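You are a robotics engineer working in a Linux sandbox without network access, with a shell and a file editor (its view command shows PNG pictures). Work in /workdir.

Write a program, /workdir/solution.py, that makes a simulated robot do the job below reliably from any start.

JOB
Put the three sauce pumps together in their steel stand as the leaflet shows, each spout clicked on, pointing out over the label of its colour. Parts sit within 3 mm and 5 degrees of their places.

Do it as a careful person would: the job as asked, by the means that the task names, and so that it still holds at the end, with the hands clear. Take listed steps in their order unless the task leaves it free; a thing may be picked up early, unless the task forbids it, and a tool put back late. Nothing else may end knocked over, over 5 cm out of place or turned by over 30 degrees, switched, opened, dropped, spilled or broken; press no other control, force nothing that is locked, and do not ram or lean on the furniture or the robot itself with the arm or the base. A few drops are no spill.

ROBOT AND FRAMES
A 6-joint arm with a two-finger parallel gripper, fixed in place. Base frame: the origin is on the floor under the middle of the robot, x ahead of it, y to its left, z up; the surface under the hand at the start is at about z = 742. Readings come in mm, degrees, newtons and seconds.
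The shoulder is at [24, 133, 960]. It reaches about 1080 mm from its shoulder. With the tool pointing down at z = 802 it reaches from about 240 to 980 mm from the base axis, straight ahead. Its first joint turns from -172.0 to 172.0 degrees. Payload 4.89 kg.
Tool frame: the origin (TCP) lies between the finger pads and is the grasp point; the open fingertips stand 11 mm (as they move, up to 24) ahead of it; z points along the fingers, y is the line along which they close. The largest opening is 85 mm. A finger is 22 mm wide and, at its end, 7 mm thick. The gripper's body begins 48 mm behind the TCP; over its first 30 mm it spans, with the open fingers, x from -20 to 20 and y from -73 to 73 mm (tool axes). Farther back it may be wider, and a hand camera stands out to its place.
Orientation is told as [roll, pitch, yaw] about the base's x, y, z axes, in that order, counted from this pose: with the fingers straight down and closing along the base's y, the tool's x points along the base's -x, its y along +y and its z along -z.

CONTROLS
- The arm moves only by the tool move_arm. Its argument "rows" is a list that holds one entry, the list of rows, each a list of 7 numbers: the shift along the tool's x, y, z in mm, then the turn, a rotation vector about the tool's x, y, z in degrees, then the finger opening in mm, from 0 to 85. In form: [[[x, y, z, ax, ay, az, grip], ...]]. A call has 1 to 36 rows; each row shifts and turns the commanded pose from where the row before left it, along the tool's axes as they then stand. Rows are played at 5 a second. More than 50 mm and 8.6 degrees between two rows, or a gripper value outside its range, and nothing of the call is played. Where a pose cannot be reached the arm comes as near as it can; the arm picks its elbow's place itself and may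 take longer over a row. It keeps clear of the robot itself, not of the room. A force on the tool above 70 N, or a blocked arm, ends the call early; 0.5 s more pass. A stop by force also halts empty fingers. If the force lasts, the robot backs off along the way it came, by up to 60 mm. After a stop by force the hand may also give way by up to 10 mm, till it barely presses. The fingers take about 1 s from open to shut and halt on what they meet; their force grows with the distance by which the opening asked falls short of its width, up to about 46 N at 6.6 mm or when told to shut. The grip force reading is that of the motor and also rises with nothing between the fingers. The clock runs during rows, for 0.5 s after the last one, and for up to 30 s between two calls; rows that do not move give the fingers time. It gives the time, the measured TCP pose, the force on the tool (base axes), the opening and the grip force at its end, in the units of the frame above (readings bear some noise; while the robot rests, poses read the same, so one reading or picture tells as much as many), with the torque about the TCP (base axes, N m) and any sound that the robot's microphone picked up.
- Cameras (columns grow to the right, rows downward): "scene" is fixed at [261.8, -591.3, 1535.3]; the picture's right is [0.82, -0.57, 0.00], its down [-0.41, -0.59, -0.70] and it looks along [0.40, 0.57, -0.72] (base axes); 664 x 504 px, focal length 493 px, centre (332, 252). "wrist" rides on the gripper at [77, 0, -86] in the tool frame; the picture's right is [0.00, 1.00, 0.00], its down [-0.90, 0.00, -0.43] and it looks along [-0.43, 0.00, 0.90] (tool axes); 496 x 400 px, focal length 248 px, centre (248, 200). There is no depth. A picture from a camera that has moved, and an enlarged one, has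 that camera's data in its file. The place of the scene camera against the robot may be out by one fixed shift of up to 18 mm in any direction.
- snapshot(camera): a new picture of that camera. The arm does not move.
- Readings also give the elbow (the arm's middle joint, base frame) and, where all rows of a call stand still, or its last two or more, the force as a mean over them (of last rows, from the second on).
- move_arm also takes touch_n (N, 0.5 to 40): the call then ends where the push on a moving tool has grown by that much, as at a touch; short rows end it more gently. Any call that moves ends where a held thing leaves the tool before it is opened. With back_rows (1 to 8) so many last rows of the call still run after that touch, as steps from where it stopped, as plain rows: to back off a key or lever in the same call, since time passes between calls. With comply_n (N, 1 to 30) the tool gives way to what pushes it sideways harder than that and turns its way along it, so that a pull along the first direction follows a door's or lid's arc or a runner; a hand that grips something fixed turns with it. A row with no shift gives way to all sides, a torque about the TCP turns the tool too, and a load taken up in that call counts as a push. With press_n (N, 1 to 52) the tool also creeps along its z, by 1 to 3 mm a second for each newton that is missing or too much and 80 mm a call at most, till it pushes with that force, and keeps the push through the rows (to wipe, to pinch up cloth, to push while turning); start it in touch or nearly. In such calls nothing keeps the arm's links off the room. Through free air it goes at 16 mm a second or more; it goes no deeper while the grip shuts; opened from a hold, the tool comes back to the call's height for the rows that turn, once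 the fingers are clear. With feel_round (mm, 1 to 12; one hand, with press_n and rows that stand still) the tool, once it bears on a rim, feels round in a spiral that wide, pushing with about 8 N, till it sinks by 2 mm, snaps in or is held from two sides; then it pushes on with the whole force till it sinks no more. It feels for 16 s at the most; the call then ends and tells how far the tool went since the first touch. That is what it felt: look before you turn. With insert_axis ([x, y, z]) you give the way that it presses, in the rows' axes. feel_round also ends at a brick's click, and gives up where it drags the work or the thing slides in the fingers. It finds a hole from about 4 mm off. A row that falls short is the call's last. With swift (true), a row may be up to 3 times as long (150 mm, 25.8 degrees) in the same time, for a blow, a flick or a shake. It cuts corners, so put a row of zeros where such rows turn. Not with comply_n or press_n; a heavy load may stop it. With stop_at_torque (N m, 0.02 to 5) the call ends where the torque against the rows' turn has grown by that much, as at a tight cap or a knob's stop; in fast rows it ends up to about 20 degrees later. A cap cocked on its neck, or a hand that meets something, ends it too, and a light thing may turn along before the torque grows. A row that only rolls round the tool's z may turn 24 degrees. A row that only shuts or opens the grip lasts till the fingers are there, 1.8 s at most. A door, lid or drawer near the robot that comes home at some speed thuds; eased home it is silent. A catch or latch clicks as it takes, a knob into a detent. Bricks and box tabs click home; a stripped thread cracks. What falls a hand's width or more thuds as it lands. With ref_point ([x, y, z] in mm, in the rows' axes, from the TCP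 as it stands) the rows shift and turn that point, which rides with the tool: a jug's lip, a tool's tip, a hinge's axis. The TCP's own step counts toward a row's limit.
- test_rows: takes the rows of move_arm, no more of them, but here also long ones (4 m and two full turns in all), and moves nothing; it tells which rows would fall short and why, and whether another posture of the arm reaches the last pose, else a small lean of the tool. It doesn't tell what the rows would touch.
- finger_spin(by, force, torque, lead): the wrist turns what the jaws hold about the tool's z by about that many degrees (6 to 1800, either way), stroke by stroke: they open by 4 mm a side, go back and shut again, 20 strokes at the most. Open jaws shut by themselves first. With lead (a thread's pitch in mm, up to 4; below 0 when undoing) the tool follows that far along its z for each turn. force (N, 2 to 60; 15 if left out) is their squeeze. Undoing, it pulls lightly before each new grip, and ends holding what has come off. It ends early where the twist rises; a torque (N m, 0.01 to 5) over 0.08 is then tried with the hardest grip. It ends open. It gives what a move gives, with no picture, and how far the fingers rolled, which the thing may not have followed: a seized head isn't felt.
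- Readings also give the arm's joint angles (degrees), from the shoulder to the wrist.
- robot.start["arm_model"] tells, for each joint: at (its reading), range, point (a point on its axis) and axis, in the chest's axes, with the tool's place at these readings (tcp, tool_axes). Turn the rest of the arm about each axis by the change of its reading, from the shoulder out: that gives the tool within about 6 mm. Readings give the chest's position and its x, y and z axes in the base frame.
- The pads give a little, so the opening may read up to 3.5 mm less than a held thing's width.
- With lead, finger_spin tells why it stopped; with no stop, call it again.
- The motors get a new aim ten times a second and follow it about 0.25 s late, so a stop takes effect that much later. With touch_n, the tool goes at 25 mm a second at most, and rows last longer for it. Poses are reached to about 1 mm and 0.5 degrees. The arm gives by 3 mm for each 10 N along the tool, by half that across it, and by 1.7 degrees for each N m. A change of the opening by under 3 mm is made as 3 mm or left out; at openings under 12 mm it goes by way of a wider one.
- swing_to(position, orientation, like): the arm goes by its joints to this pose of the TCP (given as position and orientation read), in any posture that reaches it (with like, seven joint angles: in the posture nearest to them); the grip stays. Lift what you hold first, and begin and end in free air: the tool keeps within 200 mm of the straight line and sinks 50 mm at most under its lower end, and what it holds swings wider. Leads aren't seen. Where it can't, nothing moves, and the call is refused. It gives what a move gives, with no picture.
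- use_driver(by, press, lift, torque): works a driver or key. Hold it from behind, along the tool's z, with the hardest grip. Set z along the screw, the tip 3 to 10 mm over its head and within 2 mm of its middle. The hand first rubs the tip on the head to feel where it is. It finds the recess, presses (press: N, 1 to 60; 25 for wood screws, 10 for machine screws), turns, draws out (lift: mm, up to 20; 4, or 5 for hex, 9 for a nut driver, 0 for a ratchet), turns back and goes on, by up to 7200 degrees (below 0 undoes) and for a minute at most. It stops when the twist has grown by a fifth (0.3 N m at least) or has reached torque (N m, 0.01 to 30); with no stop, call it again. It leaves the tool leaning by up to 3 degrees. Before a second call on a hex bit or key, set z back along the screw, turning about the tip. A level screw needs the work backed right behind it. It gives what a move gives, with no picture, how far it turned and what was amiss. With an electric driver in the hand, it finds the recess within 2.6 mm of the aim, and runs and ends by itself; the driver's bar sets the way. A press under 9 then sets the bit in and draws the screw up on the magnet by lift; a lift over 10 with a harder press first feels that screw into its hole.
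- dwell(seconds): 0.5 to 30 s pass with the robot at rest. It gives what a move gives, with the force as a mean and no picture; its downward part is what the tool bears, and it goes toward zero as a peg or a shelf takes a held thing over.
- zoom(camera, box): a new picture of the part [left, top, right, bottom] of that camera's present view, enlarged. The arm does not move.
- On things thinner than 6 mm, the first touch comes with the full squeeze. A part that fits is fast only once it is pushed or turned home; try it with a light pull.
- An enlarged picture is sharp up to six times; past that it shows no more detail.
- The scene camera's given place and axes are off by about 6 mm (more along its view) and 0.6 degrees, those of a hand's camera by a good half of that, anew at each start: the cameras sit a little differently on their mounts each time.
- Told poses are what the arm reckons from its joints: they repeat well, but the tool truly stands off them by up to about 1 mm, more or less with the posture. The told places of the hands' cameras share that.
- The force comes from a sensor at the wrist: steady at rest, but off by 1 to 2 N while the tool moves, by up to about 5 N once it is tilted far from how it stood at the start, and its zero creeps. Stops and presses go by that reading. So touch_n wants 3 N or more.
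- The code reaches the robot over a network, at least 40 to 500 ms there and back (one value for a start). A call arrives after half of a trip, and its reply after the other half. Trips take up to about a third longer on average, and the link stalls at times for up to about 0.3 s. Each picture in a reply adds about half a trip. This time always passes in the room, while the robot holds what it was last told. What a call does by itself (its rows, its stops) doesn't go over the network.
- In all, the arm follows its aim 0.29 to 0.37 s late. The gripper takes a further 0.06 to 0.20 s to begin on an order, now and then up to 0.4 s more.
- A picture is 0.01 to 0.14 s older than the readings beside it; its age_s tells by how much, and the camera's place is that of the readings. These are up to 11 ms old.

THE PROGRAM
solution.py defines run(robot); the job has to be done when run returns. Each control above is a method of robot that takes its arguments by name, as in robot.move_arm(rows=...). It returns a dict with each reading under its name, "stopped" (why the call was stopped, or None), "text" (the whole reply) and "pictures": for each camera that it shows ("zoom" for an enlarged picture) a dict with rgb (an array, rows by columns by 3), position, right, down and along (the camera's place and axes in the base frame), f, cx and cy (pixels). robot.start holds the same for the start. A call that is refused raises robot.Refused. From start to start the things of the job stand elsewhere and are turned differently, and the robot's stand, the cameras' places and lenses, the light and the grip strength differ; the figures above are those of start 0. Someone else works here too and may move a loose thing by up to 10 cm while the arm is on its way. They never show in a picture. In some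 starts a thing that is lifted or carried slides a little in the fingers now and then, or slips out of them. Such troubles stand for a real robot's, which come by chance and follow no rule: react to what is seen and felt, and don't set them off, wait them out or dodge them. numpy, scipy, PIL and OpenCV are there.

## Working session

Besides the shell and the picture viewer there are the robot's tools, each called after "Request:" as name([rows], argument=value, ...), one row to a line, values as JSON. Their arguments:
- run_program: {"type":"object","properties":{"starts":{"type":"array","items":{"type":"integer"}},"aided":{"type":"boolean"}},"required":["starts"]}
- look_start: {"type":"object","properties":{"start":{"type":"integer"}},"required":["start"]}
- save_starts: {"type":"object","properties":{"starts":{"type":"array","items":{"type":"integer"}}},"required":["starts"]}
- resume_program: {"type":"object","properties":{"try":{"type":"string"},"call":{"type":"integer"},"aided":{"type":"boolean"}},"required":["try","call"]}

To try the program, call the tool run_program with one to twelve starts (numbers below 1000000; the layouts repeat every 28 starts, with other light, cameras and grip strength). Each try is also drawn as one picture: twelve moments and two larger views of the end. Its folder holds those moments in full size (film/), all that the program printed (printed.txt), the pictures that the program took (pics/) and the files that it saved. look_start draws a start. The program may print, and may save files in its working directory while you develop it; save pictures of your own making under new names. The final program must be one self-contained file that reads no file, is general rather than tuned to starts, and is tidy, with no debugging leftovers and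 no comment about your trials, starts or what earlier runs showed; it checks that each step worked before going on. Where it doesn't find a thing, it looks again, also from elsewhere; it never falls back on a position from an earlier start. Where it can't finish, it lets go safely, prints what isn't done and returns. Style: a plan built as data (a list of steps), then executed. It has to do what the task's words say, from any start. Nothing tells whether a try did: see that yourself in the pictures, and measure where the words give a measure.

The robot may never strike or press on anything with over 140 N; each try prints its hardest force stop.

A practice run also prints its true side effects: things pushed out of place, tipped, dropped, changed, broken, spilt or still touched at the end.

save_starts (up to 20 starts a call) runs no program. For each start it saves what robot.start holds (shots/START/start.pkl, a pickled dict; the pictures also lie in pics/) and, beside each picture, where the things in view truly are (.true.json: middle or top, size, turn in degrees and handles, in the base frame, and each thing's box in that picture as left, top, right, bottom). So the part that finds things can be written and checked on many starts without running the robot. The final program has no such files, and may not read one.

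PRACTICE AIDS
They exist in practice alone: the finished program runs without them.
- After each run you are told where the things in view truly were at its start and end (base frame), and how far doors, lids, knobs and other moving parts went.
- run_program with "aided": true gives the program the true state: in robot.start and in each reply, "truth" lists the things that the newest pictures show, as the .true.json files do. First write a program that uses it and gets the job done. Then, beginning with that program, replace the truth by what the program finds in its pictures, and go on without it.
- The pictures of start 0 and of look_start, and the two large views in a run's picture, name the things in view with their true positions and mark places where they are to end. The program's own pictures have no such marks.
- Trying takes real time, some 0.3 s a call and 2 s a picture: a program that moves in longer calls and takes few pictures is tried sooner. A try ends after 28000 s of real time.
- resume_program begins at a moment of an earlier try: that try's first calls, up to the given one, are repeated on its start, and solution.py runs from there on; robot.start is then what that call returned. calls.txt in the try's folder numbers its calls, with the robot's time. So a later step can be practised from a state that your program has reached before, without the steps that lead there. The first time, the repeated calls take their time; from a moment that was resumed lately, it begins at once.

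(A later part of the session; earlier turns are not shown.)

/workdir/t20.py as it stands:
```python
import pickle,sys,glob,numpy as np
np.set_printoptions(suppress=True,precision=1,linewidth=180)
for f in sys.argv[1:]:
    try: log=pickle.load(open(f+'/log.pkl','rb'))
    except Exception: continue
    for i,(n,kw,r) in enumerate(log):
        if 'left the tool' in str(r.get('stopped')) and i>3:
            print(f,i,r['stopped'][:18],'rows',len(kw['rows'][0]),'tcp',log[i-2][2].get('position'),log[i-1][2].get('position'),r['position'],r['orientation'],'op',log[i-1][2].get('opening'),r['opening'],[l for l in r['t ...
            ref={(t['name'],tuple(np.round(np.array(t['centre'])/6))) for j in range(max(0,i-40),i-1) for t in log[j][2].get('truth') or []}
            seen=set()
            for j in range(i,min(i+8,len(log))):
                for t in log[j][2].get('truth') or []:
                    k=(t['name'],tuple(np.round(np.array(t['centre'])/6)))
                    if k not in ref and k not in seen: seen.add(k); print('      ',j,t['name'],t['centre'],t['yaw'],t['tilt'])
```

Request:
run_program(starts=[28,29,31,33,36,37,38,39], aided=true)

```text
start 28: the program ran to its end; ended at 559 s after 295 calls; force stops 0; side effects: none; picture: runs/031_start28/film.png
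truly, at the start (base frame, mm): sauce pump stand middle [559.0, 18.0, 766.0], turned -86.0 degrees; sauce pot middle [713.0, 74.0, 786.0], turned 150.0 degrees; pump lid middle [545.0, 210.0, 755.0], turned -92.0 degrees; pump barrel middle [856.0, -281.0, 794.0], turned 102.0 degrees; pump plunger middle [613.0, -276.0, 798.0], turned -90.0 degrees; sauce pot middle [689.0, 261.0, 786.0], turned 132.0 degrees; pump lid middle [461.0, 306.0, 755.0], turned -85.0 degrees; pump barrel middle [741.0, -48.0, 796.0], turned 132.0 degrees; pump plunger middle [675.0, -276.0, 798.0], turned -90.0 degrees; sauce pot middle [694.0, 452.0, 786.0], turned -100.0 degrees; pump lid middle [521.0, 464.0, 755.0], turned -18.0 degrees; pump barrel middle [816.0, -362.0, 794.0], turned -49.0 degrees; pump plunger middle [737.0, -276.0, 798.0], turned -90.0 degrees; red spout middle [428.0, -130.0, 754.0], turned -146.0 degrees; yellow spout middle [381.0, -271.0, 754.0], turned -104.0 degrees; brown spout middle [402.0, 32.0, 754.0], turned -121.0 degrees
truly, at the end (base frame, mm): sauce pump stand middle [559.0, 18.0, 766.0], turned -86.0 degrees; sauce pot middle [559.0, 18.0, 794.0], turned 94.0 degrees; pump lid middle [564.0, -68.0, 846.0], turned -86.0 degrees; pump barrel middle [542.0, -69.0, 819.0], turned 151.0 degrees; pump plunger middle [530.0, 102.0, 866.0], turned -71.0 degrees; sauce pot middle [553.0, 104.0, 794.0], turned 94.0 degrees; pump lid middle [552.0, 104.0, 846.0], turned -86.0 degrees; pump barrel middle [530.0, 102.0, 819.0], turned 137.0 degrees; pump plunger middle [543.0, -69.0, 866.0], turned -85.0 degrees; sauce pot middle [565.0, -68.0, 794.0], turned -86.0 degrees; pump lid middle [558.0, 18.0, 846.0], turned -86.0 degrees; pump barrel middle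 [537.0, 17.0, 819.0], turned -30.0 degrees; pump plunger middle [537.0, 17.0, 867.0], turned -72.0 degrees; red spout middle [507.0, 101.0, 922.0], turned -87.0 degrees; yellow spout middle [514.0, 15.0, 922.0], turned -86.0 degrees; brown spout middle [520.0, -71.0, 922.0], turned -86.0 degrees
All three pumps are together.
pot 0.1/0.0/0.1 z0 a0; lid 1.0/1.0/1.0 z0 a0; bar 0.9/0.6/1.0 z0 a0; plu 0.9/0.6/0.5 z1 a0; spo 1.3/0.3/0.3 z0 a1 249

start 29: the program ran to its end; ended at 641 s after 323 calls; force stops 0; side effects: none; picture: runs/031_start29/film.png
truly, at the start (base frame, mm): sauce pump stand middle [598.0, -248.0, 766.0], turned -90.0 degrees; sauce pot middle [654.0, 167.0, 786.0], turned 70.0 degrees; pump lid middle [572.0, -64.0, 755.0], turned -89.0 degrees; pump barrel middle [375.0, -397.0, 794.0], turned -138.0 degrees; pump plunger middle [625.0, -514.0, 798.0], turned -110.0 degrees; sauce pot middle [742.0, -38.0, 786.0], turned -39.0 degrees; pump lid middle [611.0, 27.0, 755.0], turned -88.0 degrees; pump barrel middle [883.0, -544.0, 794.0], turned 113.0 degrees; pump plunger middle [683.0, -535.0, 798.0], turned -110.0 degrees; sauce pot middle [890.0, 193.0, 785.0], turned 91.0 degrees; pump lid middle [428.0, -23.0, 753.0], turned 3.0 degrees; pump barrel middle [443.0, -202.0, 794.0], turned 131.0 degrees; pump plunger middle [741.0, -556.0, 798.0], turned -110.0 degrees; red spout middle [396.0, -293.0, 754.0], turned 102.0 degrees; yellow spout middle [502.0, -510.0, 754.0], turned 134.0 degrees; brown spout middle [735.0, -269.0, 755.0], turned -136.0 degrees
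truly, at the end (base frame, mm): sauce pump stand middle [598.0, -248.0, 766.0], turned -90.0 degrees; sauce pot middle [599.0, -249.0, 794.0], turned -89.0 degrees; pump lid middle [599.0, -334.0, 846.0], turned -89.0 degrees; pump barrel middle [576.0, -248.0, 819.0], turned -121.0 degrees; pump plunger middle [576.0, -249.0, 866.0], turned -104.0 degrees; sauce pot middle [599.0, -335.0, 794.0], turned -89.0 degrees; pump lid middle [597.0, -162.0, 846.0], turned -90.0 degrees; pump barrel middle [576.0, -335.0, 819.0], turned 99.0 degrees; pump plunger middle [575.0, -162.0, 866.0], turned -90.0 degrees; sauce pot middle [597.0, -162.0, 794.0], turned 90.0 degrees; pump lid middle [598.0, -249.0, 846.0], turned -89.0 degrees; pump barrel middle [574.0, -163.0, 819.0], turned 146.0 degrees; pump plunger middle [577.0, -335.0, 866.0], turned -104.0 degrees; red spout middle [552.0, -163.0, 922.0], turned -89.0 degrees; yellow spout middle [554.0, -249.0, 922.0], turned -90.0 degrees; brown spout middle [554.0, -335.0, 922.0], turned -89.0 degrees
All three pumps are together.
pot 1.0/1.4/1.3 z0 a1; lid 1.0/1.0/1.0 z0 a1; bar 2.1/0.2/0.9 z0 a0; plu 0.8/1.0/1.5 z1 a0; spo 1.6/1.3/1.2 z0 a1 306

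start 31: the program ran to its end; ended at 597 s after 288 calls; force stops 0; side effects: none; picture: runs/031_start31/film.png
truly, at the start (base frame, mm): sauce pump stand middle [499.0, -23.0, 766.0], turned -87.0 degrees; sauce pot middle [764.0, 57.0, 786.0], turned 175.0 degrees; pump lid middle [625.0, 219.0, 755.0], turned 12.0 degrees; pump barrel middle [817.0, -384.0, 796.0], turned -53.0 degrees; pump plunger middle [670.0, -314.0, 798.0], turned -86.0 degrees; sauce pot middle [745.0, 203.0, 786.0], turned -106.0 degrees; pump lid middle [478.0, 308.0, 754.0], turned -13.0 degrees; pump barrel middle [566.0, -203.0, 796.0], turned -94.0 degrees; pump plunger middle [731.0, -309.0, 798.0], turned -86.0 degrees; sauce pot middle [885.0, 237.0, 785.0], turned 176.0 degrees; pump lid middle [685.0, 385.0, 755.0], turned -168.0 degrees; pump barrel middle [695.0, 44.0, 796.0], turned -94.0 degrees; pump plunger middle [793.0, -305.0, 798.0], turned -86.0 degrees; red spout middle [570.0, -281.0, 755.0], turned -67.0 degrees; yellow spout middle [397.0, -345.0, 754.0], turned -115.0 degrees; brown spout middle [688.0, -66.0, 755.0], turned 122.0 degrees
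truly, at the end (base frame, mm): sauce pump stand middle [499.0, -23.0, 766.0], turned -87.0 degrees; sauce pot middle [503.0, -109.0, 794.0], turned 93.0 degrees; pump lid middle [502.0, -109.0, 845.0], turned -87.0 degrees; pump barrel middle [480.0, -110.0, 818.0], turned -36.0 degrees; pump plunger middle [479.0, -110.0, 866.0], turned -71.0 degrees; sauce pot middle [494.0, 63.0, 794.0], turned -88.0 degrees; pump lid middle [493.0, 62.0, 845.0], turned -88.0 degrees; pump barrel middle [475.0, -24.0, 818.0], turned -77.0 degrees; pump plunger middle [475.0, -24.0, 865.0], turned -86.0 degrees; sauce pot middle [498.0, -23.0, 794.0], turned 92.0 degrees; pump lid middle [497.0, -23.0, 845.0], turned -88.0 degrees; pump barrel middle [472.0, 61.0, 818.0], turned -91.0 degrees; pump plunger middle [471.0, 61.0, 866.0], turned -72.0 degrees; red spout middle [448.0, 60.0, 920.0], turned -88.0 degrees; yellow spout middle [452.0, -25.0, 920.0], turned -87.0 degrees; brown spout middle [456.0, -111.0, 920.0], turned -87.0 degrees
All three pumps are together.
pot 0.5/1.0/0.5 z0 a1; lid 1.8/2.0/1.5 z1 a1; bar 0.9/1.8/1.3 z1 a1; plu 1.6/1.8/2.3 z2 a1; spo 1.9/2.3/2.8 z2 a1 257

start 33: the program ran to its end; ended at 605 s after 307 calls; force stops 0; side effects: none; picture: runs/031_start33/film.png
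truly, at the start (base frame, mm): sauce pump stand middle [565.0, 0.0, 766.0], turned -90.0 degrees; sauce pot middle [714.0, 171.0, 786.0], turned 94.0 degrees; pump lid middle [408.0, 134.0, 753.0], turned -161.0 degrees; pump barrel middle [441.0, 9.0, 794.0], turned 119.0 degrees; pump plunger middle [616.0, -295.0, 798.0], turned -87.0 degrees; sauce pot middle [753.0, 275.0, 786.0], turned 85.0 degrees; pump lid middle [465.0, 260.0, 755.0], turned -68.0 degrees; pump barrel middle [700.0, 21.0, 796.0], turned -48.0 degrees; pump plunger middle [678.0, -291.0, 798.0], turned -87.0 degrees; sauce pot middle [911.0, 372.0, 785.0], turned -144.0 degrees; pump lid middle [640.0, 428.0, 755.0], turned -72.0 degrees; pump barrel middle [678.0, -128.0, 796.0], turned 69.0 degrees; pump plunger middle [740.0, -288.0, 798.0], turned -87.0 degrees; red spout middle [508.0, -215.0, 755.0], turned -65.0 degrees; yellow spout middle [487.0, -300.0, 755.0], turned -86.0 degrees; brown spout middle [384.0, -106.0, 754.0], turned 173.0 degrees
truly, at the end (base frame, mm): sauce pump stand middle [565.0, 0.0, 766.0], turned -90.0 degrees; sauce pot middle [565.0, 0.0, 794.0], turned 90.0 degrees; pump lid middle [565.0, -86.0, 846.0], turned -90.0 degrees; pump barrel middle [543.0, 0.0, 819.0], turned 118.0 degrees; pump plunger middle [544.0, 0.0, 866.0], turned -76.0 degrees; sauce pot middle [565.0, 86.0, 794.0], turned 90.0 degrees; pump lid middle [565.0, 86.0, 846.0], turned -90.0 degrees; pump barrel middle [543.0, -86.0, 819.0], turned -77.0 degrees; pump plunger middle [543.0, -86.0, 866.0], turned -75.0 degrees; sauce pot middle [566.0, -85.0, 794.0], turned -90.0 degrees; pump lid middle [565.0, 0.0, 846.0], turned -90.0 degrees; pump barrel middle [543.0, 86.0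, 819.0], turned 99.0 degrees; pump plunger middle [544.0, 86.0, 866.0], turned -60.0 degrees; red spout middle [522.0, 86.0, 922.0], turned -91.0 degrees; yellow spout middle [521.0, 0.0, 922.0], turned -90.0 degrees; brown spout middle [521.0, -86.0, 922.0], turned -90.0 degrees
All three pumps are together.
pot 0.1/0.0/1.5 z0 a0; lid 0.1/0.0/0.1 z0 a0; bar 0.2/0.2/0.2 z0 a0; plu 1.2/1.2/0.2 z1 a0; spo 1.8/0.8/0.8 z0 a1 292

start 36: the program ran to its end; ended at 900 s after 311 calls; force stops 0; side effects: none; picture: runs/031_start36/film.png
truly, at the start (base frame, mm): sauce pump stand middle [730.0, -51.0, 766.0], turned -93.0 degrees; sauce pot middle [874.0, 90.0, 786.0], turned -12.0 degrees; pump lid middle [528.0, 116.0, 753.0], turned -84.0 degrees; pump barrel middle [689.0, -230.0, 796.0], turned 62.0 degrees; pump plunger middle [763.0, -326.0, 798.0], turned -90.0 degrees; sauce pot middle [958.0, 292.0, 786.0], turned 98.0 degrees; pump lid middle [696.0, 263.0, 755.0], turned -94.0 degrees; pump barrel middle [864.0, -143.0, 796.0], turned 170.0 degrees; pump plunger middle [825.0, -326.0, 798.0], turned -90.0 degrees; sauce pot middle [875.0, 440.0, 785.0], turned -98.0 degrees; pump lid middle [631.0, 355.0, 755.0], turned -90.0 degrees; pump barrel middle [1000.0, -331.0, 794.0], turned 0.0 degrees; pump plunger middle [887.0, -326.0, 798.0], turned -90.0 degrees; red spout middle [512.0, -216.0, 754.0], turned 4.0 degrees; yellow spout middle [554.0, -366.0, 754.0], turned -91.0 degrees; brown spout middle [601.0, -66.0, 754.0], turned 138.0 degrees
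truly, at the end (base frame, mm): sauce pump stand middle [730.0, -51.0, 766.0], turned -93.0 degrees; sauce pot middle [734.0, 35.0, 794.0], turned -93.0 degrees; pump lid middle [734.0, 35.0, 846.0], turned -93.0 degrees; pump barrel middle [711.0, 36.0, 819.0], turned 88.0 degrees; pump plunger middle [711.0, 36.0, 866.0], turned -62.0 degrees; sauce pot middle [725.0, -137.0, 794.0], turned 87.0 degrees; pump lid middle [726.0, -137.0, 846.0], turned -93.0 degrees; pump barrel middle [707.0, -49.0, 819.0], turned 167.0 degrees; pump plunger middle [707.0, -50.0, 866.0], turned -77.0 degrees; sauce pot middle [729.0, -51.0, 794.0], turned -93.0 degrees; pump lid middle [729.0, -51.0, 846.0], turned -93.0 degrees; pump barrel middle [704.0, -135.0, 819.0], turned -2.0 degrees; pump plunger middle [951.0, -317.0, 765.0], turned -80.0 degrees; red spout middle [512.0, -216.0, 754.0], turned 4.0 degrees; yellow spout middle [554.0, -366.0, 754.0], turned -91.0 degrees; brown spout middle [601.0, -66.0, 754.0], turned 138.0 degrees
  803.] 0.38 [960. -72. 754.] 86 0.34 False 96
SEARCH plunger [ 941. -146.  753.] 0.21 [ 939. -191.  753.] 86 0.23 False -92
SEARCH plunger [ 887. -327.  798.] 0.21 [ 886. -326.  796.] 1 0.23 True -100
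SEARCH plunger [ 960. -119.  802.] 0.37 [955. -76. 756.] 89 0.43 True -88
Trouble (fit the plunger of pump 3): the plunger can't be got at.
Trouble (fit the plunger of pump 3): the plunger can't be got at.
Trouble (fit the plunger of pump 3): the plunger can't be got at.
Trouble (fit the plunger of pump 3): the plunger can't be got at.
Not done: fit the plunger of pump 3; fit the spout of pump 1; fit the spout of pump 2; fit the spout of pump 3; look over pump 1; look over pump 2; look over pu
pot 0.5/1.0/0.5 z0 a0; lid 0.5/1.0/0.5 z0 a0; bar 1.3/1.2/1.1 z0 a0; plu 1.3/0.8 z1 a0 295

start 37: the program ran to its end; ended at 584 s after 283 calls; force stops 0; side effects: none; picture: runs/031_start37/film.png
truly, at the start (base frame, mm): sauce pump stand middle [411.0, -434.0, 766.0], turned 31.0 degrees; sauce pot middle [718.0, -403.0, 786.0], turned -98.0 degrees; pump lid middle [597.0, -316.0, 755.0], turned -150.0 degrees; pump barrel middle [486.0, -601.0, 796.0], turned 89.0 degrees; pump plunger middle [291.0, -717.0, 798.0], turned -125.0 degrees; sauce pot middle [799.0, -307.0, 786.0], turned 38.0 degrees; pump lid middle [687.0, -221.0, 755.0], turned -77.0 degrees; pump barrel middle [531.0, -530.0, 796.0], turned -140.0 degrees; pump plunger middle [342.0, -753.0, 798.0], turned -125.0 degrees; sauce pot middle [886.0, -219.0, 786.0], turned -56.0 degrees; pump lid middle [800.0, -135.0, 755.0], turned -110.0 degrees; pump barrel middle [539.0, -651.0, 796.0], turned -53.0 degrees; pump plunger middle [393.0, -789.0, 798.0], turned -125.0 degrees; red spout middle [104.0, -588.0, 754.0], turned 145.0 degrees; yellow spout middle [208.0, -623.0, 755.0], turned 2.0 degrees; brown spout middle [204.0, -508.0, 754.0], turned -126.0 degrees
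truly, at the end (base frame, mm): sauce pump stand middle [411.0, -434.0, 766.0], turned 31.0 degrees; sauce pot middle [337.0, -477.0, 794.0], turned -149.0 degrees; pump lid middle [411.0, -434.0, 846.0], turned 31.0 degrees; pump barrel middle [495.0, -409.0, 819.0], turned 91.0 degrees; pump plunger middle [495.0, -409.0, 866.0], turned -103.0 degrees; sauce pot middle [484.0, -390.0, 794.0], turned 31.0 degrees; pump lid middle [337.0, -477.0, 846.0], turned 31.0 degrees; pump barrel middle [422.0, -453.0, 819.0], turned -139.0 degrees; pump plunger middle [422.0, -453.0, 866.0], turned -119.0 degrees; sauce pot middle [411.0, -435.0, 794.0], turned -149.0 degrees; pump lid middle [484.0, -390.0, 846.0], turned 31.0 degrees; pump barrel middle [348.0, -496.0, 819.0], turned -64.0 degrees; pump plunger middle [348.0, -497.0, 867.0], turned -134.0 degrees; red spout middle [360.0, -516.0, 922.0], turned 31.0 degrees; yellow spout middle [434.0, -472.0, 922.0], turned 31.0 degrees; brown spout middle [507.0, -428.0, 922.0], turned 30.0 degrees
MOVED pot 0.11
All three pumps are together.
pot 1.4/1.0/0.9 z0 a0; lid 1.4/0.0/0.9 z0 a0; bar 1.5/0.4/1.3 z0 a0; plu 0.7/0.4/1.3 z1 a0; spo 0.8/0.4/0.9 z0 a1 256

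start 38: the program ran to its end; ended at 610 s after 300 calls; force stops 0; side effects: none; picture: runs/031_start38/film.png
truly, at the start (base frame, mm): sauce pump stand middle [688.0, -32.0, 766.0], turned -81.0 degrees; sauce pot middle [781.0, 169.0, 786.0], turned -92.0 degrees; pump lid middle [500.0, 126.0, 753.0], turned -84.0 degrees; pump barrel middle [843.0, 48.0, 796.0], turned 161.0 degrees; pump plunger middle [709.0, -348.0, 798.0], turned -97.0 degrees; sauce pot middle [848.0, 262.0, 786.0], turned -73.0 degrees; pump lid middle [508.0, 221.0, 754.0], turned -104.0 degrees; pump barrel middle [829.0, -143.0, 796.0], turned -38.0 degrees; pump plunger middle [770.0, -356.0, 798.0], turned -97.0 degrees; sauce pot middle [748.0, 368.0, 786.0], turned 98.0 degrees; pump lid middle [577.0, 401.0, 755.0], turned 58.0 degrees; pump barrel middle [836.0, -21.0, 796.0], turned 60.0 degrees; pump plunger middle [832.0, -363.0, 798.0], turned -97.0 degrees; red spout middle [980.0, -356.0, 754.0], turned 54.0 degrees; yellow spout middle [527.0, -293.0, 754.0], turned 24.0 degrees; brown spout middle [508.0, -3.0, 754.0], turned -180.0 degrees
truly, at the end (base frame, mm): sauce pump stand middle [688.0, -32.0, 766.0], turned -81.0 degrees; sauce pot middle [702.0, -117.0, 794.0], turned -81.0 degrees; pump lid middle [674.0, 53.0, 846.0], turned -80.0 degrees; pump barrel middle [665.0, -35.0, 819.0], turned 96.0 degrees; pump plunger middle [652.0, 49.0, 867.0], turned -65.0 degrees; sauce pot middle [688.0, -32.0, 794.0], turned -80.0 degrees; pump lid middle [688.0, -32.0, 846.0], turned -80.0 degrees; pump barrel middle [652.0, 49.0, 819.0], turned -30.0 degrees; pump plunger middle [681.0, -120.0, 866.0], turned -79.0 degrees;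 sauce pot middle [674.0, 53.0, 794.0], turned 99.0 degrees; pump lid middle [702.0, -117.0, 846.0], turned -81.0 degrees; pump barrel middle [681.0, -120.0, 819.0], turned 55.0 degrees; pump plunger middle [665.0, -35.0, 867.0], turned -80.0 degrees; red spout middle [630.0, 46.0, 922.0], turned -81.0 degrees; yellow spout middle [644.0, -39.0, 922.0], turned -80.0 degrees; brown spout middle [659.0, -124.0, 922.0], turned -81.0 degrees
Trouble (fit the lid of pump 3): the lid slipped out of the fingers.
SEARCH lid [601. 311. 755.] 0.8 [601. 311. 755.] 0 0.78 False 134
All three pumps are together.
pot 0.5/0.0/0.5 z0 a1; lid 0.5/0.0/0.5 z0 a1; bar 0.8/1.2/1.5 z0 a0; plu 0.8/1.2/1.5 z1 a0; spo 0.3/0.2/1.8 z0 a1 263

start 39: the program ran to its end; ended at 680 s after 291 calls; force stops 0; side effects: none; picture: runs/031_start39/film.png
truly, at the start (base frame, mm): sauce pump stand middle [615.0, -50.0, 766.0], turned -90.0 degrees; sauce pot middle [686.0, 139.0, 786.0], turned -87.0 degrees; pump lid middle [458.0, 164.0, 754.0], turned 56.0 degrees; pump barrel middle [748.0, -264.0, 796.0], turned 68.0 degrees; pump plunger middle [614.0, -361.0, 798.0], turned -93.0 degrees; sauce pot middle [788.0, 234.0, 786.0], turned -70.0 degrees; pump lid middle [763.0, -6.0, 755.0], turned -112.0 degrees; pump barrel middle [825.0, -392.0, 796.0], turned 30.0 degrees; pump plunger middle [676.0, -364.0, 798.0], turned -93.0 degrees; sauce pot middle [739.0, 432.0, 786.0], turned 58.0 degrees; pump lid middle [613.0, 286.0, 755.0], turned -154.0 degrees; pump barrel middle [887.0, -319.0, 794.0], turned 17.0 degrees; pump plunger middle [738.0, -367.0, 798.0], turned -93.0 degrees; red spout middle [482.0, -68.0, 754.0], turned 6.0 degrees; yellow spout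 middle [443.0, -208.0, 754.0], turned -86.0 degrees; brown spout middle [768.0, -118.0, 755.0], turned -127.0 degrees
truly, at the end (base frame, mm): sauce pump stand middle [615.0, -50.0, 766.0], turned -90.0 degrees; sauce pot middle [615.0, -136.0, 794.0], turned -90.0 degrees; pump lid middle [615.0, -136.0, 846.0], turned -90.0 degrees; pump barrel middle [592.0, 36.0, 819.0], turned 83.0 degrees; pump plunger middle [593.0, -136.0, 866.0], turned -75.0 degrees; sauce pot middle [615.0, 36.0, 794.0], turned -90.0 degrees; pump lid middle [614.0, 35.0, 846.0], turned -90.0 degrees; pump barrel middle [592.0, -50.0, 819.0], turned 44.0 degrees; pump plunger middle [593.0, -50.0, 866.0], turned -74.0 degrees; sauce pot middle [615.0, -50.0, 794.0], turned 90.0 degrees; pump lid middle [615.0, -50.0, 846.0], turned -90.0 degrees; pump barrel middle [593.0, -136.0, 819.0], turned -13.0 degrees; pump plunger middle [592.0, 36.0, 866.0], turned -74.0 degrees; red spout middle [570.0, 36.0, 922.0], turned -90.0 degrees; yellow spout middle [571.0, -50.0, 922.0], turned -90.0 degrees; brown spout middle [570.0, -136.0, 922.0], turned -90.0 degrees
All three pumps are together.
pot 0.1/0.0/0.1 z0 a0; lid 1.5/0.0/0.1 z0 a0; bar 0.8/0.8/0.2 z0 a0; plu 0.8/0.2/0.2 z1 a0; spo 0.2/0.8/0.2 z0 a0 251
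```

```bash
cd /workdir && python t20.py runs/031_start36 | cut -c1-220; grep -n -A22 "slipped" runs/031_start36/out.txt | cut -c1-170 | head -40; ls runs/031_start36/pics | tail -30 | grep png | tr '\n' ' '; cat mont.py
```

```text
runs/031_start36 206 stopped in row 7:  rows 7 tcp None [887.6, -325.7, 832.6] [887.7, -325.7, 867.7] [-0.1, -0.1, -31.1] op 25.7 9.5 []
runs/031_start36 228 stopped in row 5:  rows 12 tcp [889.4, -325.0, 832.1] [889.1, -325.0, 866.7] [835.2, -277.1, 981.4] [-0.1, -0.4, -27.1] op 25.7 0.0 ['heard: thud']
       228 pump plunger [936.0, -324.0, 779.0] -93.0 97
       229 pump plunger [951.0, -317.0, 765.0] -80.0 113
96:Trouble (fit the plunger of pump 3): the plunger slipped out of the fingers.
97-SEARCH plunger [ 888. -326.  798.] 0.5 [ 888. -325.  798.] 1 0.59 False 42
98-   look plunger 0.57 [ 0.7  0.6  0.   0.3 -0.2  0.8]
99-   plunger [ 888. -326.  798.] lean 0
100-   round 0.67 [-0.3  0.6  0.   0.3  0.2  0.3]   grip 25.7 [-0.5  0.7  0.2 -0.2 -0.2  0.3] [-0.1  0.8  0.5]
101:Trouble (fit the plunger of pump 3): the plunger slipped out of the fingers.
102-SEARCH plunger [ 961. -115.  794.] 0.36 [967. -82. 807.] 80 0.3 True -98
103-SEARCH plunger [ 801. -503.  782.] 0.25 [ 888. -328.  811.] 17 0.63 True -121
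104-   look plunger 0.24 [-9.1  6.6 -4.3  1.3  1.1  1.2]
105-MOVED plunger 0.24
106-SEARCH plunger [ 941. -109.  753.] 0.28 [ 939. -139.  753.] 86 0.18 False -91
107-SEARCH plunger [ 963. -120.  801.] 0.31 [942. -89. 794.] 1 0.18 False 176
108-SEARCH plunger [ 809. -514.  794.] 0.21 [ 890. -327.  812.] 17 0.64 True -116
109-   look plunger 0.28 [-8.1  3.4 -4.1 -2.6 -0.3  8.1]
110-MOVED plunger 0.28
111-SEARCH plunger [ 961. -119.  803.] 0.38 [960. -72. 754.] 86 0.34 False 96
112-SEARCH plunger [ 941. -146.  753.] 0.21 [ 939. -191.  753.] 86 0.23 False -92
113-SEARCH plunger [ 887. -327.  798.] 0.21 [ 886. -326.  796.] 1 0.23 True -100
114-SEARCH plunger [ 960. -119.  802.] 0.37 [955. -76. 756.] 89 0.43 True -88
115-Trouble (fit the plunger of pump 3): the plunger can't be got at.
116-Trouble (fit the plunger of pump 3): the plunger can't be got at.
117-Trouble (fit the plunger of pump 3): the plunger can't be got at.
118-Trouble (fit the plunger of pump 3): the plunger can't be got at.
119-Not done: fit the plunger of pump 3; fit the spout of pump 1; fit the spout of pump 2; fit the spout of pump 3; look over pump 1; look over pump 2; look over pump 3.
325_wrist.png 328_wrist.png 330_wrist.png 332_wrist.png 334_wrist.png 336_wrist.png 339_wrist.png 341_wrist.png 343_wrist.png 345_wrist.png 347_wrist.png 349_wrist.png 352_wrist.png 354_wrist.png 356_wrist.png import sys, cv2, numpy as np, os
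def mont(files,out,cols=2,scale=1.0,label=True):
    ims=[cv2.imread(f) if isinstance(f,str) else f for f in files]
    if scale!=1: ims=[cv2.resize(i,None,fx=scale,fy=scale,interpolation=cv2.INTER_CUBIC if scale>1 else cv2.INTER_AREA) for i in ims]
    h=max(i.shape[0] for i in ims); w=max(i.shape[1] for i in ims)
    rows=(len(ims)+cols-1)//cols
    M=np.zeros((rows*h,cols*w,3),np.uint8)
    for k,i in enumerate(ims):
        if i.ndim==2: i=cv2.cvtColor(i,cv2.COLOR_GRAY2BGR)
        i=i.copy()
        if label and isinstance(files[k],str): cv2.putText(i,os.path.basename(files[k])[:-4],(4,14),0,0.45,(0,255,0),1)
        M[k//cols*h:k//cols*h+i.shape[0],k%cols*w:k%cols*w+i.shape[1]]=i
    cv2.imwrite(out,M)
if __name__=='__main__':
    mont(sys.argv[4:],sys.argv[1],int(sys.argv[2]),float(sys.argv[3]))
```

```bash
cd /workdir; ls; wc -l src/*.py; ls runs | tail -20
```

```text
__pycache__
build.sh
crop.py
dev.py
ed.py
flt.sh
hook.py
hook2.py
hook3.py
inject.py
judge.py
lg.py
mont.py
o1.py
o2.py
opt.py
pics
rec.py
res.py
rp.py
runs
shots
sol.py
solution.py
src
st.py
start0
t1.py
t10.py
t11.py
t12.py
t13.py
t14.py
t15.py
t16.py
t17.py
t18.py
t19.py
t2.py
t20.py
t21.py
t3.py
t4.py
t5.py
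t6.py
t7.py
t8.py
t9.py
tmp
tune.py
vis.py
wrap.py
yawlog.py
   79 src/a_head.py
  323 src/b_shapes.py
  296 src/c_vision.py
  200 src/d_arm.py
  251 src/e_bench.py
  238 src/f_grips.py
  380 src/g_work.py
   56 src/h_plan.py
 1823 total
025_start23
026_start23
027_start13
028_start23
029_start13
030_start18
030_start19
030_start2
030_start22
030_start23
030_start4
030_start7
031_start28
031_start29
031_start31
031_start33
031_start36
031_start37
031_start38
031_start39
```

```bash
cd /workdir; cat src/a_head.py src/b_shapes.py
```

```text
"""Put three sauce pumps together in their steel stand.

The job is a list of steps (make_plan) in the leaflet's order: pots, lids, barrels,
plungers, spouts. Things are found by fitting their edges to the pictures. For each step
the robot looks at the part, picks it up, measures how it lies in the fingers, puts it in
under force guard, and looks whether it sits. Units are mm, degrees and newtons.
"""
import contextlib
import itertools
from dataclasses import dataclass, field
from functools import lru_cache
from typing import Callable

import cv2
import numpy as np
from numpy.linalg import inv, norm
from scipy.spatial.transform import Rotation


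class Trouble(Exception):
    """Something went wrong that another attempt may put right."""


class Stuck(Trouble):
    """A part can't be gripped where it lies."""


# ---------------------------------------------------------------- poses

UP = np.array([0.0, 0.0, 1.0])


def pose(x=0.0, y=0.0, z=0.0, roll=0.0, pitch=0.0, yaw=0.0):
    a = np.radians([roll, pitch, yaw])
    (cr, cp, cy), (sr, sp, sy) = np.cos(a), np.sin(a)
    return np.array([[cy * cp, cy * sp * sr - sy * cr, cy * sp * cr + sy * sr, x],
                     [sy * cp, sy * sp * sr + cy * cr, sy * sp * cr - cy * sr, y],
                     [-sp, cp * sr, cp * cr, z],
                     [0.0, 0.0, 0.0, 1.0]])


def twist(v):
    """The pose given by a shift and a rotation vector."""
    T = pose(*v[:3])
    T[:3, :3] = Rotation.from_rotvec(v[3:], degrees=True).as_matrix()
    return T


def untwist(T):
    return np.r_[T[:3, 3], Rotation.from_matrix(T[:3, :3]).as_rotvec(degrees=True)]


def apply(T, points):
    return np.asarray(points, float) @ T[:3, :3].T + T[:3, 3]


def nudged(T, frame, v):
    """T after a twist that is given in a frame."""
    return frame @ twist(v) @ inv(frame) @ T


def raised(T, dz):
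    return pose(z=dz) @ T


def heading(v):
    return np.degrees(np.arctan2(v[1], v[0]))


def tilt(T):
    return np.degrees(np.arccos(np.clip(T[2, 2], -1, 1)))


def wrap(angle, period=360.0):
    return (angle + period / 2) % period - period / 2


def unit(v):
    return v / (norm(v, axis=-1, keepdims=True) + 1e-12)


# ---------------------------------------------------------------- shapes

def outline(hx, hy, radius):
    """The corners of a rounded rectangle, anticlockwise."""
    arc = np.radians(np.linspace(0, 90, 9 if radius == hx else 5 if radius else 1))
    points = []
    for k, (sx, sy) in enumerate([(1, 1), (-1, 1), (-1, -1), (1, -1)]):
        a = (arc[:-1] if radius == hx == hy else arc) + k * np.pi / 2
        points.append(np.c_[sx * (hx - radius) + radius * np.cos(a),
                            sy * (hy - radius) + radius * np.sin(a)])
    return np.vstack(points)


def edge(a, b, face1, face2, sharp, spacing):
    """Samples of an edge: point, direction, its two faces' normals, whether it is sharp."""
    n = max(1, round(norm(b - a) / spacing))
    points = a + (b - a) * ((np.arange(n) + 0.5) / n)[:, None]
    return np.c_[points, np.tile(np.r_[unit(b - a), face1, face2, sharp], (n, 1))]


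class Solid:
    """A convex prism or frustum on a rounded rectangle. Blunt rims show only as outline."""

    def __init__(self, hx, hy, radius, z0, z1, inset=(0, 0), at=pose(), blunt=(False, False),
                 shows=True):
        rings = []
        for z, d in zip((z0, z1), inset):
            ring = outline(hx - d, hy - d, radius - d if radius else 0)
            rings.append(apply(at, np.c_[ring, np.full(len(ring), z)]))
        self.low, self.high = rings
        self.axis, self.blunt, self.shows = at[:3, 2], blunt, shows
        self.sides = unit(np.cross(np.roll(self.low, -1, 0) - self.low, self.high - self.low))
        self.normals = np.vstack([self.sides, -self.axis, self.axis])
        self.offsets = (self.normals * np.vstack([self.low, self.low[0], self.high[0]])).sum(1, keepdims=True)
        self.corners = np.vstack(rings)

    def edges(self, spacing):
        rows = []
        for i, side in enumerate(self.sides):
            j, before = (i + 1) % len(self.sides), self.sides[i - 1]
            rows += [edge(self.low[i], self.low[j], side, -self.axis, not self.blunt[0], spacing),
                     edge(self.high[i], self.high[j], side, self.axis, not self.blunt[1], spacing),
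                     edge(self.low[i], self.high[i], side, before, side @ before < 0.5, spacing)]
        return np.vstack(rows)

    def gap(self, points):
        return (self.normals @ points.T - self.offsets).max(0)

    def hides(self, points, eye):
        start = self.normals @ points.T - self.offsets + 0.4
        rate = self.normals @ (eye - points).T
        crossing = -start / np.where(abs(rate) < 1e-9, 1e-9, rate)
        enter = np.where(rate < -1e-9, crossing, 0).max(0)
        leave = np.where(rate >= -1e-9, crossing, 1).min(0)
        return np.maximum(enter, 0) < np.minimum(leave, 1)


def disc(radius, z0, z1, **options):
    return Solid(radius, radius, radius, z0, z1, **options)


def box(x0, x1, y0, y1, z0, z1, at=pose(), **options):
    middle = pose((x0 + x1) / 2, (y0 + y1) / 2)
    return Solid((x1 - x0) / 2, (y1 - y0) / 2, 0, z0, z1, at=at @ middle, **options)


def mouth(hx, hy, radius, z, x=0.0, y=0.0):
    """The rim of an opening in an upward face."""
    ring = outline(hx, hy, radius) + [x, y]
    return np.c_[ring, np.full(len(ring), z)]


class Shape:
    """Convex solids, and the edges by which they are recognised."""

    def __init__(self, solids, mouths=(), spacing=3.0, mesh=6.0):
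        self.solids = solids
        rows = [np.zeros((0, 13))] + [s.edges(spacing) for s in solids if s.shows]
        rows += [edge(a, b, UP, UP, True, spacing)
                 for ring in mouths for a, b in zip(ring, np.roll(ring, -1, 0))]
        self.edges = np.vstack(rows)
        self.corners = np.vstack([s.corners for s in solids])
        hull = np.vstack([self.corners] + [s.edges(mesh)[:, :3] for s in solids])
        self.hull = hull[np.unique(np.round(hull / 4), axis=0, return_index=True)[1]]
        self.low, self.high = self.corners.min(0), self.corners.max(0)
        self.centre = (self.low + self.high) / 2
        self.radius = norm(self.corners - self.centre, axis=1).max()

    def gap(self, points):
        return np.min([s.gap(points) for s in self.solids], axis=0)

    def nearest(self, points, limit):
        near = points[((points > self.low - limit) & (points < self.high + limit)).all(1)]
        return min(limit, self.gap(near).min()) if len(near) else limit

    def hides(self, points, eye):
        hidden = np.zeros(len(points), bool)
        for solid in self.solids:
            if solid.shows:
                hidden |= solid.hides(points, eye)
        return hidden

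    def seen_from(self, eye):
        """Points and directions of the edges that show to an eye in the shape's frame."""
        e = self.edges
        sight = eye - e[:, :3]
        front1, front2 = (sight * e[:, 6:9]).sum(1) > 0, (sight * e[:, 9:12]).sum(1) > 0
        e = e[np.where(e[:, 12] > 0, front1 | front2, front1 != front2)]
        e = e[~self.hides(e[:, :3], eye)]
        return e[:, :3], e[:, 3:6]


@dataclass(eq=False)
class Rest:
    """A way a thing can lie on the table, and the heights of the edges that it then shows.

    cost tells against setting it down so; usual rests are those of a bench that is laid out.
    """
    levels: tuple
    attitude: np.ndarray = field(default_factory=pose)
    period: float = 360.0
    cost: float = 0.0
    usual: bool = False


@dataclass(eq=False)
class Grip:
    """A place where the pads can hold a part.

    From the pose at, the hand is turned about z and leans about the line on which it closes.
    The fingertips reach by depth past that place, but stay above the height floor.
    seats tells whether a part that is held so can be put into its seat.
    """
    width: float
    at: np.ndarray
    turns: tuple
    leans: tuple
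    cost: float = 0.0
    floor: float = -np.inf
    depth: float = 7.0
    seats: bool = True


@dataclass(eq=False)
class Kind:
    """A kind of thing. Its frame has z up when it is upright; period is its symmetry.

    paint lists points that show its colour; walls stand for its shape where a finger may reach in.
    seat is its pose on what bears it, entry how deep it goes in, push the force that may take.
    """
    name: str
    shape: Shape
    period: float
    rests: tuple = ()
    paint: tuple = ()
    grips: tuple = ()
    walls: Shape = None
    squeeze: float = 85.0
    seat: np.ndarray = None
    entry: float = 0.0
    push: float = 0.0

    def resting(self, rest, yaw, x=0.0, y=0.0):
        """The pose in which it rests so on the plane z = 0, with its middle over x, y."""
        T = pose(yaw=yaw) @ rest.attitude
        middle = apply(T, self.shape.centre)
        return pose(x - middle[0], y - middle[1], -apply(T, self.shape.corners)[:, 2].min()) @ T


def both_ways(*angles):
    return tuple(side * angle for angle in angles for side in (1, -1))


BAYS = (-86.1, 0.0, 86.1)
COLLAR_OFFSET = 22.2
DRAFT = 2.35
SIDES = (1, -1)
ALL_ROUND = tuple(range(0, 360, 15))
LEANS = (0, *both_ways(12, 24, 34, 45))
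ACROSS = both_ways(60, 75, 90, 105, 120)

MAT = Kind("mat", Shape([Solid(165, 390, 15, -1, 0)], spacing=12, mesh=100), 180)

STAND = Kind("stand", Shape([box(-135, 135, -65.8, 65.8, 0, 50)],
                            [mouth(29, 55, 0, 50, x) for x in BAYS], spacing=6), 180,
             (Rest((50,), period=180, usual=True),))

DRAINER = Kind("drainer", Shape([box(-58, 58, -89, 89, 0, 30)],
                                [mouth(13, 13, 13, 30, -31, y) for y in (-62, 0, 62)], spacing=6), 360,
               (Rest((30,), usual=True),))

POT = Kind(
    "pot", Shape([Solid(29, 54.8, 7.2, 0, 90, inset=(3.7, 0))], [mouth(26.4, 52.3, 5.5, 90)]), 180,
    rests=(Rest((90,), period=180, usual=True), Rest((106,), pose(roll=90 - DRAFT)),
           Rest((54,), pose(pitch=90 - DRAFT), cost=500), Rest((90,), pose(roll=180), 180, 500)),
    grips=(Grip(58, pose(z=71), (90,), LEANS),
           *(Grip(58, pose(y=25 * side, z=71), (90,), (*LEANS, *both_ways(56)), 15) for side in SIDES),
           *(Grip(54, pose(y=28 * side, z=22), (90,), both_ways(90, 120, 135, 150, 175), seats=False)
             for side in SIDES),
           Grip(2.5, pose(0, 53, 79, roll=-DRAFT), (0, 180), LEANS[:7], 60),
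           Grip(2.5, pose(27.3, 0, 79, pitch=DRAFT), (90, 270), LEANS[:7], 60),
           *(Grip(2.5, pose(x * side, 53, 83, roll=-DRAFT), (turn,), (lean * side * way,), 60)
             for x, lean in ((0, 34), (3, 45)) for side in SIDES for turn, way in ((0, 1), (180, -1)))),
    walls=Shape([box(x0, x1, y0, y1, 0, 90, pose(yaw=yaw)) for yaw in (0, 180)
                 for x0, x1, y0, y1 in ((24.5, 29, -55, 55), (-29, 29, 51.5, 55))], mesh=3),
    squeeze=4.5, seat=pose(z=8), entry=42)

LID = Kind(
    "lid", Shape([Solid(25.2, 51, 5, 0, 6.8, at=pose(y=COLLAR_OFFSET)),
                  Solid(28.9, 54.8, 7.6, 6.8, 10.9, at=pose(y=COLLAR_OFFSET)),
                  disc(19, 10.9, 27)], [mouth(14.5, 14.5, 14.5, 27)]), 360,
    rests=(Rest((11, 27), usual=True),),
    paint=tuple(itertools.product((-20, 0, 20), (32, 50, 66), (9,))),
    grips=(Grip(38, pose(z=20), (90, 270), LEANS, floor=13.5),
           Grip(38, pose(z=20), ALL_ROUND, LEANS, 12, floor=13.5)),
    seat=pose(y=-COLLAR_OFFSET, z=83), entry=7)

BARREL = Kind(
    "barrel", Shape([disc(12.5, 0, 4, inset=(3.2, 0), blunt=(False, True)),
                     disc(12.5, 4, 94.7, blunt=(True, False)), disc(18.1, 94.7, 109)],
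                    [mouth(11.4, 11.4, 11.4, 109), mouth(9.5, 9.5, 9.5, 107)]), 0,
    rests=(Rest((109,), period=0, cost=300, usual=True), Rest((15,), pose(pitch=86.5), usual=True),
           Rest((14, 109), pose(pitch=180), 0, 500)),
    grips=(Grip(36, pose(z=102), (0,), (*LEANS, *both_ways(54)), floor=96.7),
           Grip(25, pose(z=60), (0,), ACROSS, seats=False),
           Grip(25, pose(z=25), (0,), both_ways(120, 135, 150), seats=False)),
    seat=pose(z=-67.7), entry=95)

PLUNGER = Kind(
    "plunger", Shape([disc(9, 0, 3, inset=(2, 0), blunt=(False, True)),
                      disc(9, 3, 60, blunt=(True, False)), disc(13, 60, 72),
                      disc(7.5, 72, 91, shows=False), disc(9, 91, 94), disc(5, 94, 104.4),
                      disc(5, 104.4, 106, inset=(0, 1.4))]), 0,
    rests=(Rest((74, 96), period=0, cost=300, usual=True), Rest((12,), pose(pitch=86))),
    grips=(Grip(26, pose(z=67), (0,), LEANS, floor=62.5),
           Grip(26, pose(z=69), (0,), both_ways(34, 45, 54), 20, floor=61.5, depth=3.5),
           Grip(26, pose(z=66), (0,), ACROSS, depth=5, seats=False),
           Grip(18, pose(z=40), (0,), ACROSS, 10, depth=4, seats=False)),
    seat=pose(z=49), entry=60, push=50)

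SPOUT = Kind(
    "spout", Shape([disc(16, 0, 24.6, blunt=(False, True)),
                    disc(16, 24.6, 26.8, inset=(0, 1.3), blunt=(True, True)),
                    disc(14.7, 26.8, 28.5, inset=(0, 6), blunt=(True, True)),
                    disc(4.3, 14, 48, at=pose(z=19.7, roll=90), blunt=(True, True)),
                    disc(4.3, 0, 15, at=pose(y=-48, z=19.7, roll=140), blunt=(True, False))], spacing=2.0), 360,
    rests=(Rest((22,), usual=True), *(Rest((8, 16), pose(pitch=90 * side) @ pose(yaw=11.6 * side)) for side in SIDES),
           Rest((8, 28), pose(roll=174), cost=500)),
    paint=((0, 0, 22), (8, 0, 20), (-8, 0, 20), (0, 8, 20), (0, -8, 20), (0, -30, 20), (0, -42, 20)),
    grips=(Grip(32, pose(z=12), (90,), LEANS, floor=5),
           Grip(32, pose(z=12), (55, 72, 108, 125), LEANS, 8, floor=5),
           Grip(32, pose(z=12), (235, 252, 270, 288, 305), LEANS, 15, floor=5),
           Grip(8.6, pose(y=-36, z=19), (90, 270), LEANS, floor=5, seats=False),
           Grip(32, pose(z=12), (90, 270), both_ways(156, 175), seats=False),
           Grip(28, pose(z=14, roll=90), (0, 180), ACROSS, seats=False),
           *(Grip(32, pose(x * side, 0, z), (turn,), (-lean * side * way,), 40, seats=lean < 90)
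             for x, z, lean in ((6.7, 3, 45), (7.5, 2, 54), (3.5, 5.5, 124), (3.5, 5.5, 135), (3, 5.5, 146))
             for side in SIDES for turn, way in ((0, 1), (180, -1)))),
    seat=pose(z=93.7), entry=12.3, push=50)

# The leaflet's order: each kind sits on the one before it.
STACK = (POT, LID, BARREL, PLUNGER, SPOUT)
HUES = {"red": 0.0, "brown": 21.0, "yellow": 46.0}

LEAFLET = Kind("leaflet", Shape([box(0, 2, -210, 210, 0, 304, at=pose(pitch=30.3)),
                                 box(0, 160, -210, 210, 0, 6, shows=False),
                                 box(95, 160, -210, 210, 0, 160, shows=False)], spacing=12, mesh=15), 360)

# The walls and the neighbouring work place, in the mat's frame (x away from the robot).
ROOM = Shape([box(368, 500, -1200, 700, -50, 1200), box(-440, 500, 548, 700, -50, 1200),
              box(-150, 150, -1200, -400, 0, 20), box(-150, 170, -1200, -640, 0, 80),
              box(0, 200, -1200, -530, 0, 304, at=pose(165, pitch=30.3))], spacing=500, mesh=25)
BENCH_LOW, BENCH_HIGH = np.array([-420.0, -520.0]), np.array([350.0, 530.0])
TABLE_Z = 741.0


@dataclass(eq=False)
class Thing:
    """A thing and its last known pose.

    It is lost while it isn't known to be there, and askew where it doesn't rest flat on anything.
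    """
    kind: Kind
    T: np.ndarray = None
    score: float = 0.0
    colour: str = ""
    lost: bool = True
    askew: bool = False
    clicked: bool = False

    @property
    def name(self):
        return f"{self.colour} {self.kind.name}".strip()

    @property
    def centre(self):
        return apply(self.T, self.kind.shape.centre)

    @property
    def body(self):
        return self.kind.shape, self.T


def fingertip(opening):
    """How far the fingertips stand ahead of the TCP."""
    return np.interp(opening, [0, 26, 38, 50, 58, 70, 85], [24, 24.5, 23.9, 22, 20.3, 17, 11])


@lru_cache(maxsize=None)
def hand_shape(opening):
    half, tip = opening / 2, fingertip(opening)
    solids = [box(-20, 20, -43, 43, -112, -49), disc(40, -215, -110, shows=False),
              box(38, 98, -16, 16, -125, -84, shows=False),
              box(-56, -32, -16, 16, -123, -82, shows=False)]
    for side in (pose(), pose(yaw=180)):
        knuckle = max(half + 34, 60)
        solids += [box(-11, 11, half, half + 7, tip - 38, tip, side),
                   box(-8, 8, half + 6, half + 14, tip - 38, tip - 6, side),
                   box(-16, 16, half - 1, half + 34, tip - 56, tip - 38, side),
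                   box(-20, 20, max(half - 22, 7), knuckle, tip - 110, tip - 56, side)]
    return Shape(solids, spacing=50, mesh=8)
```

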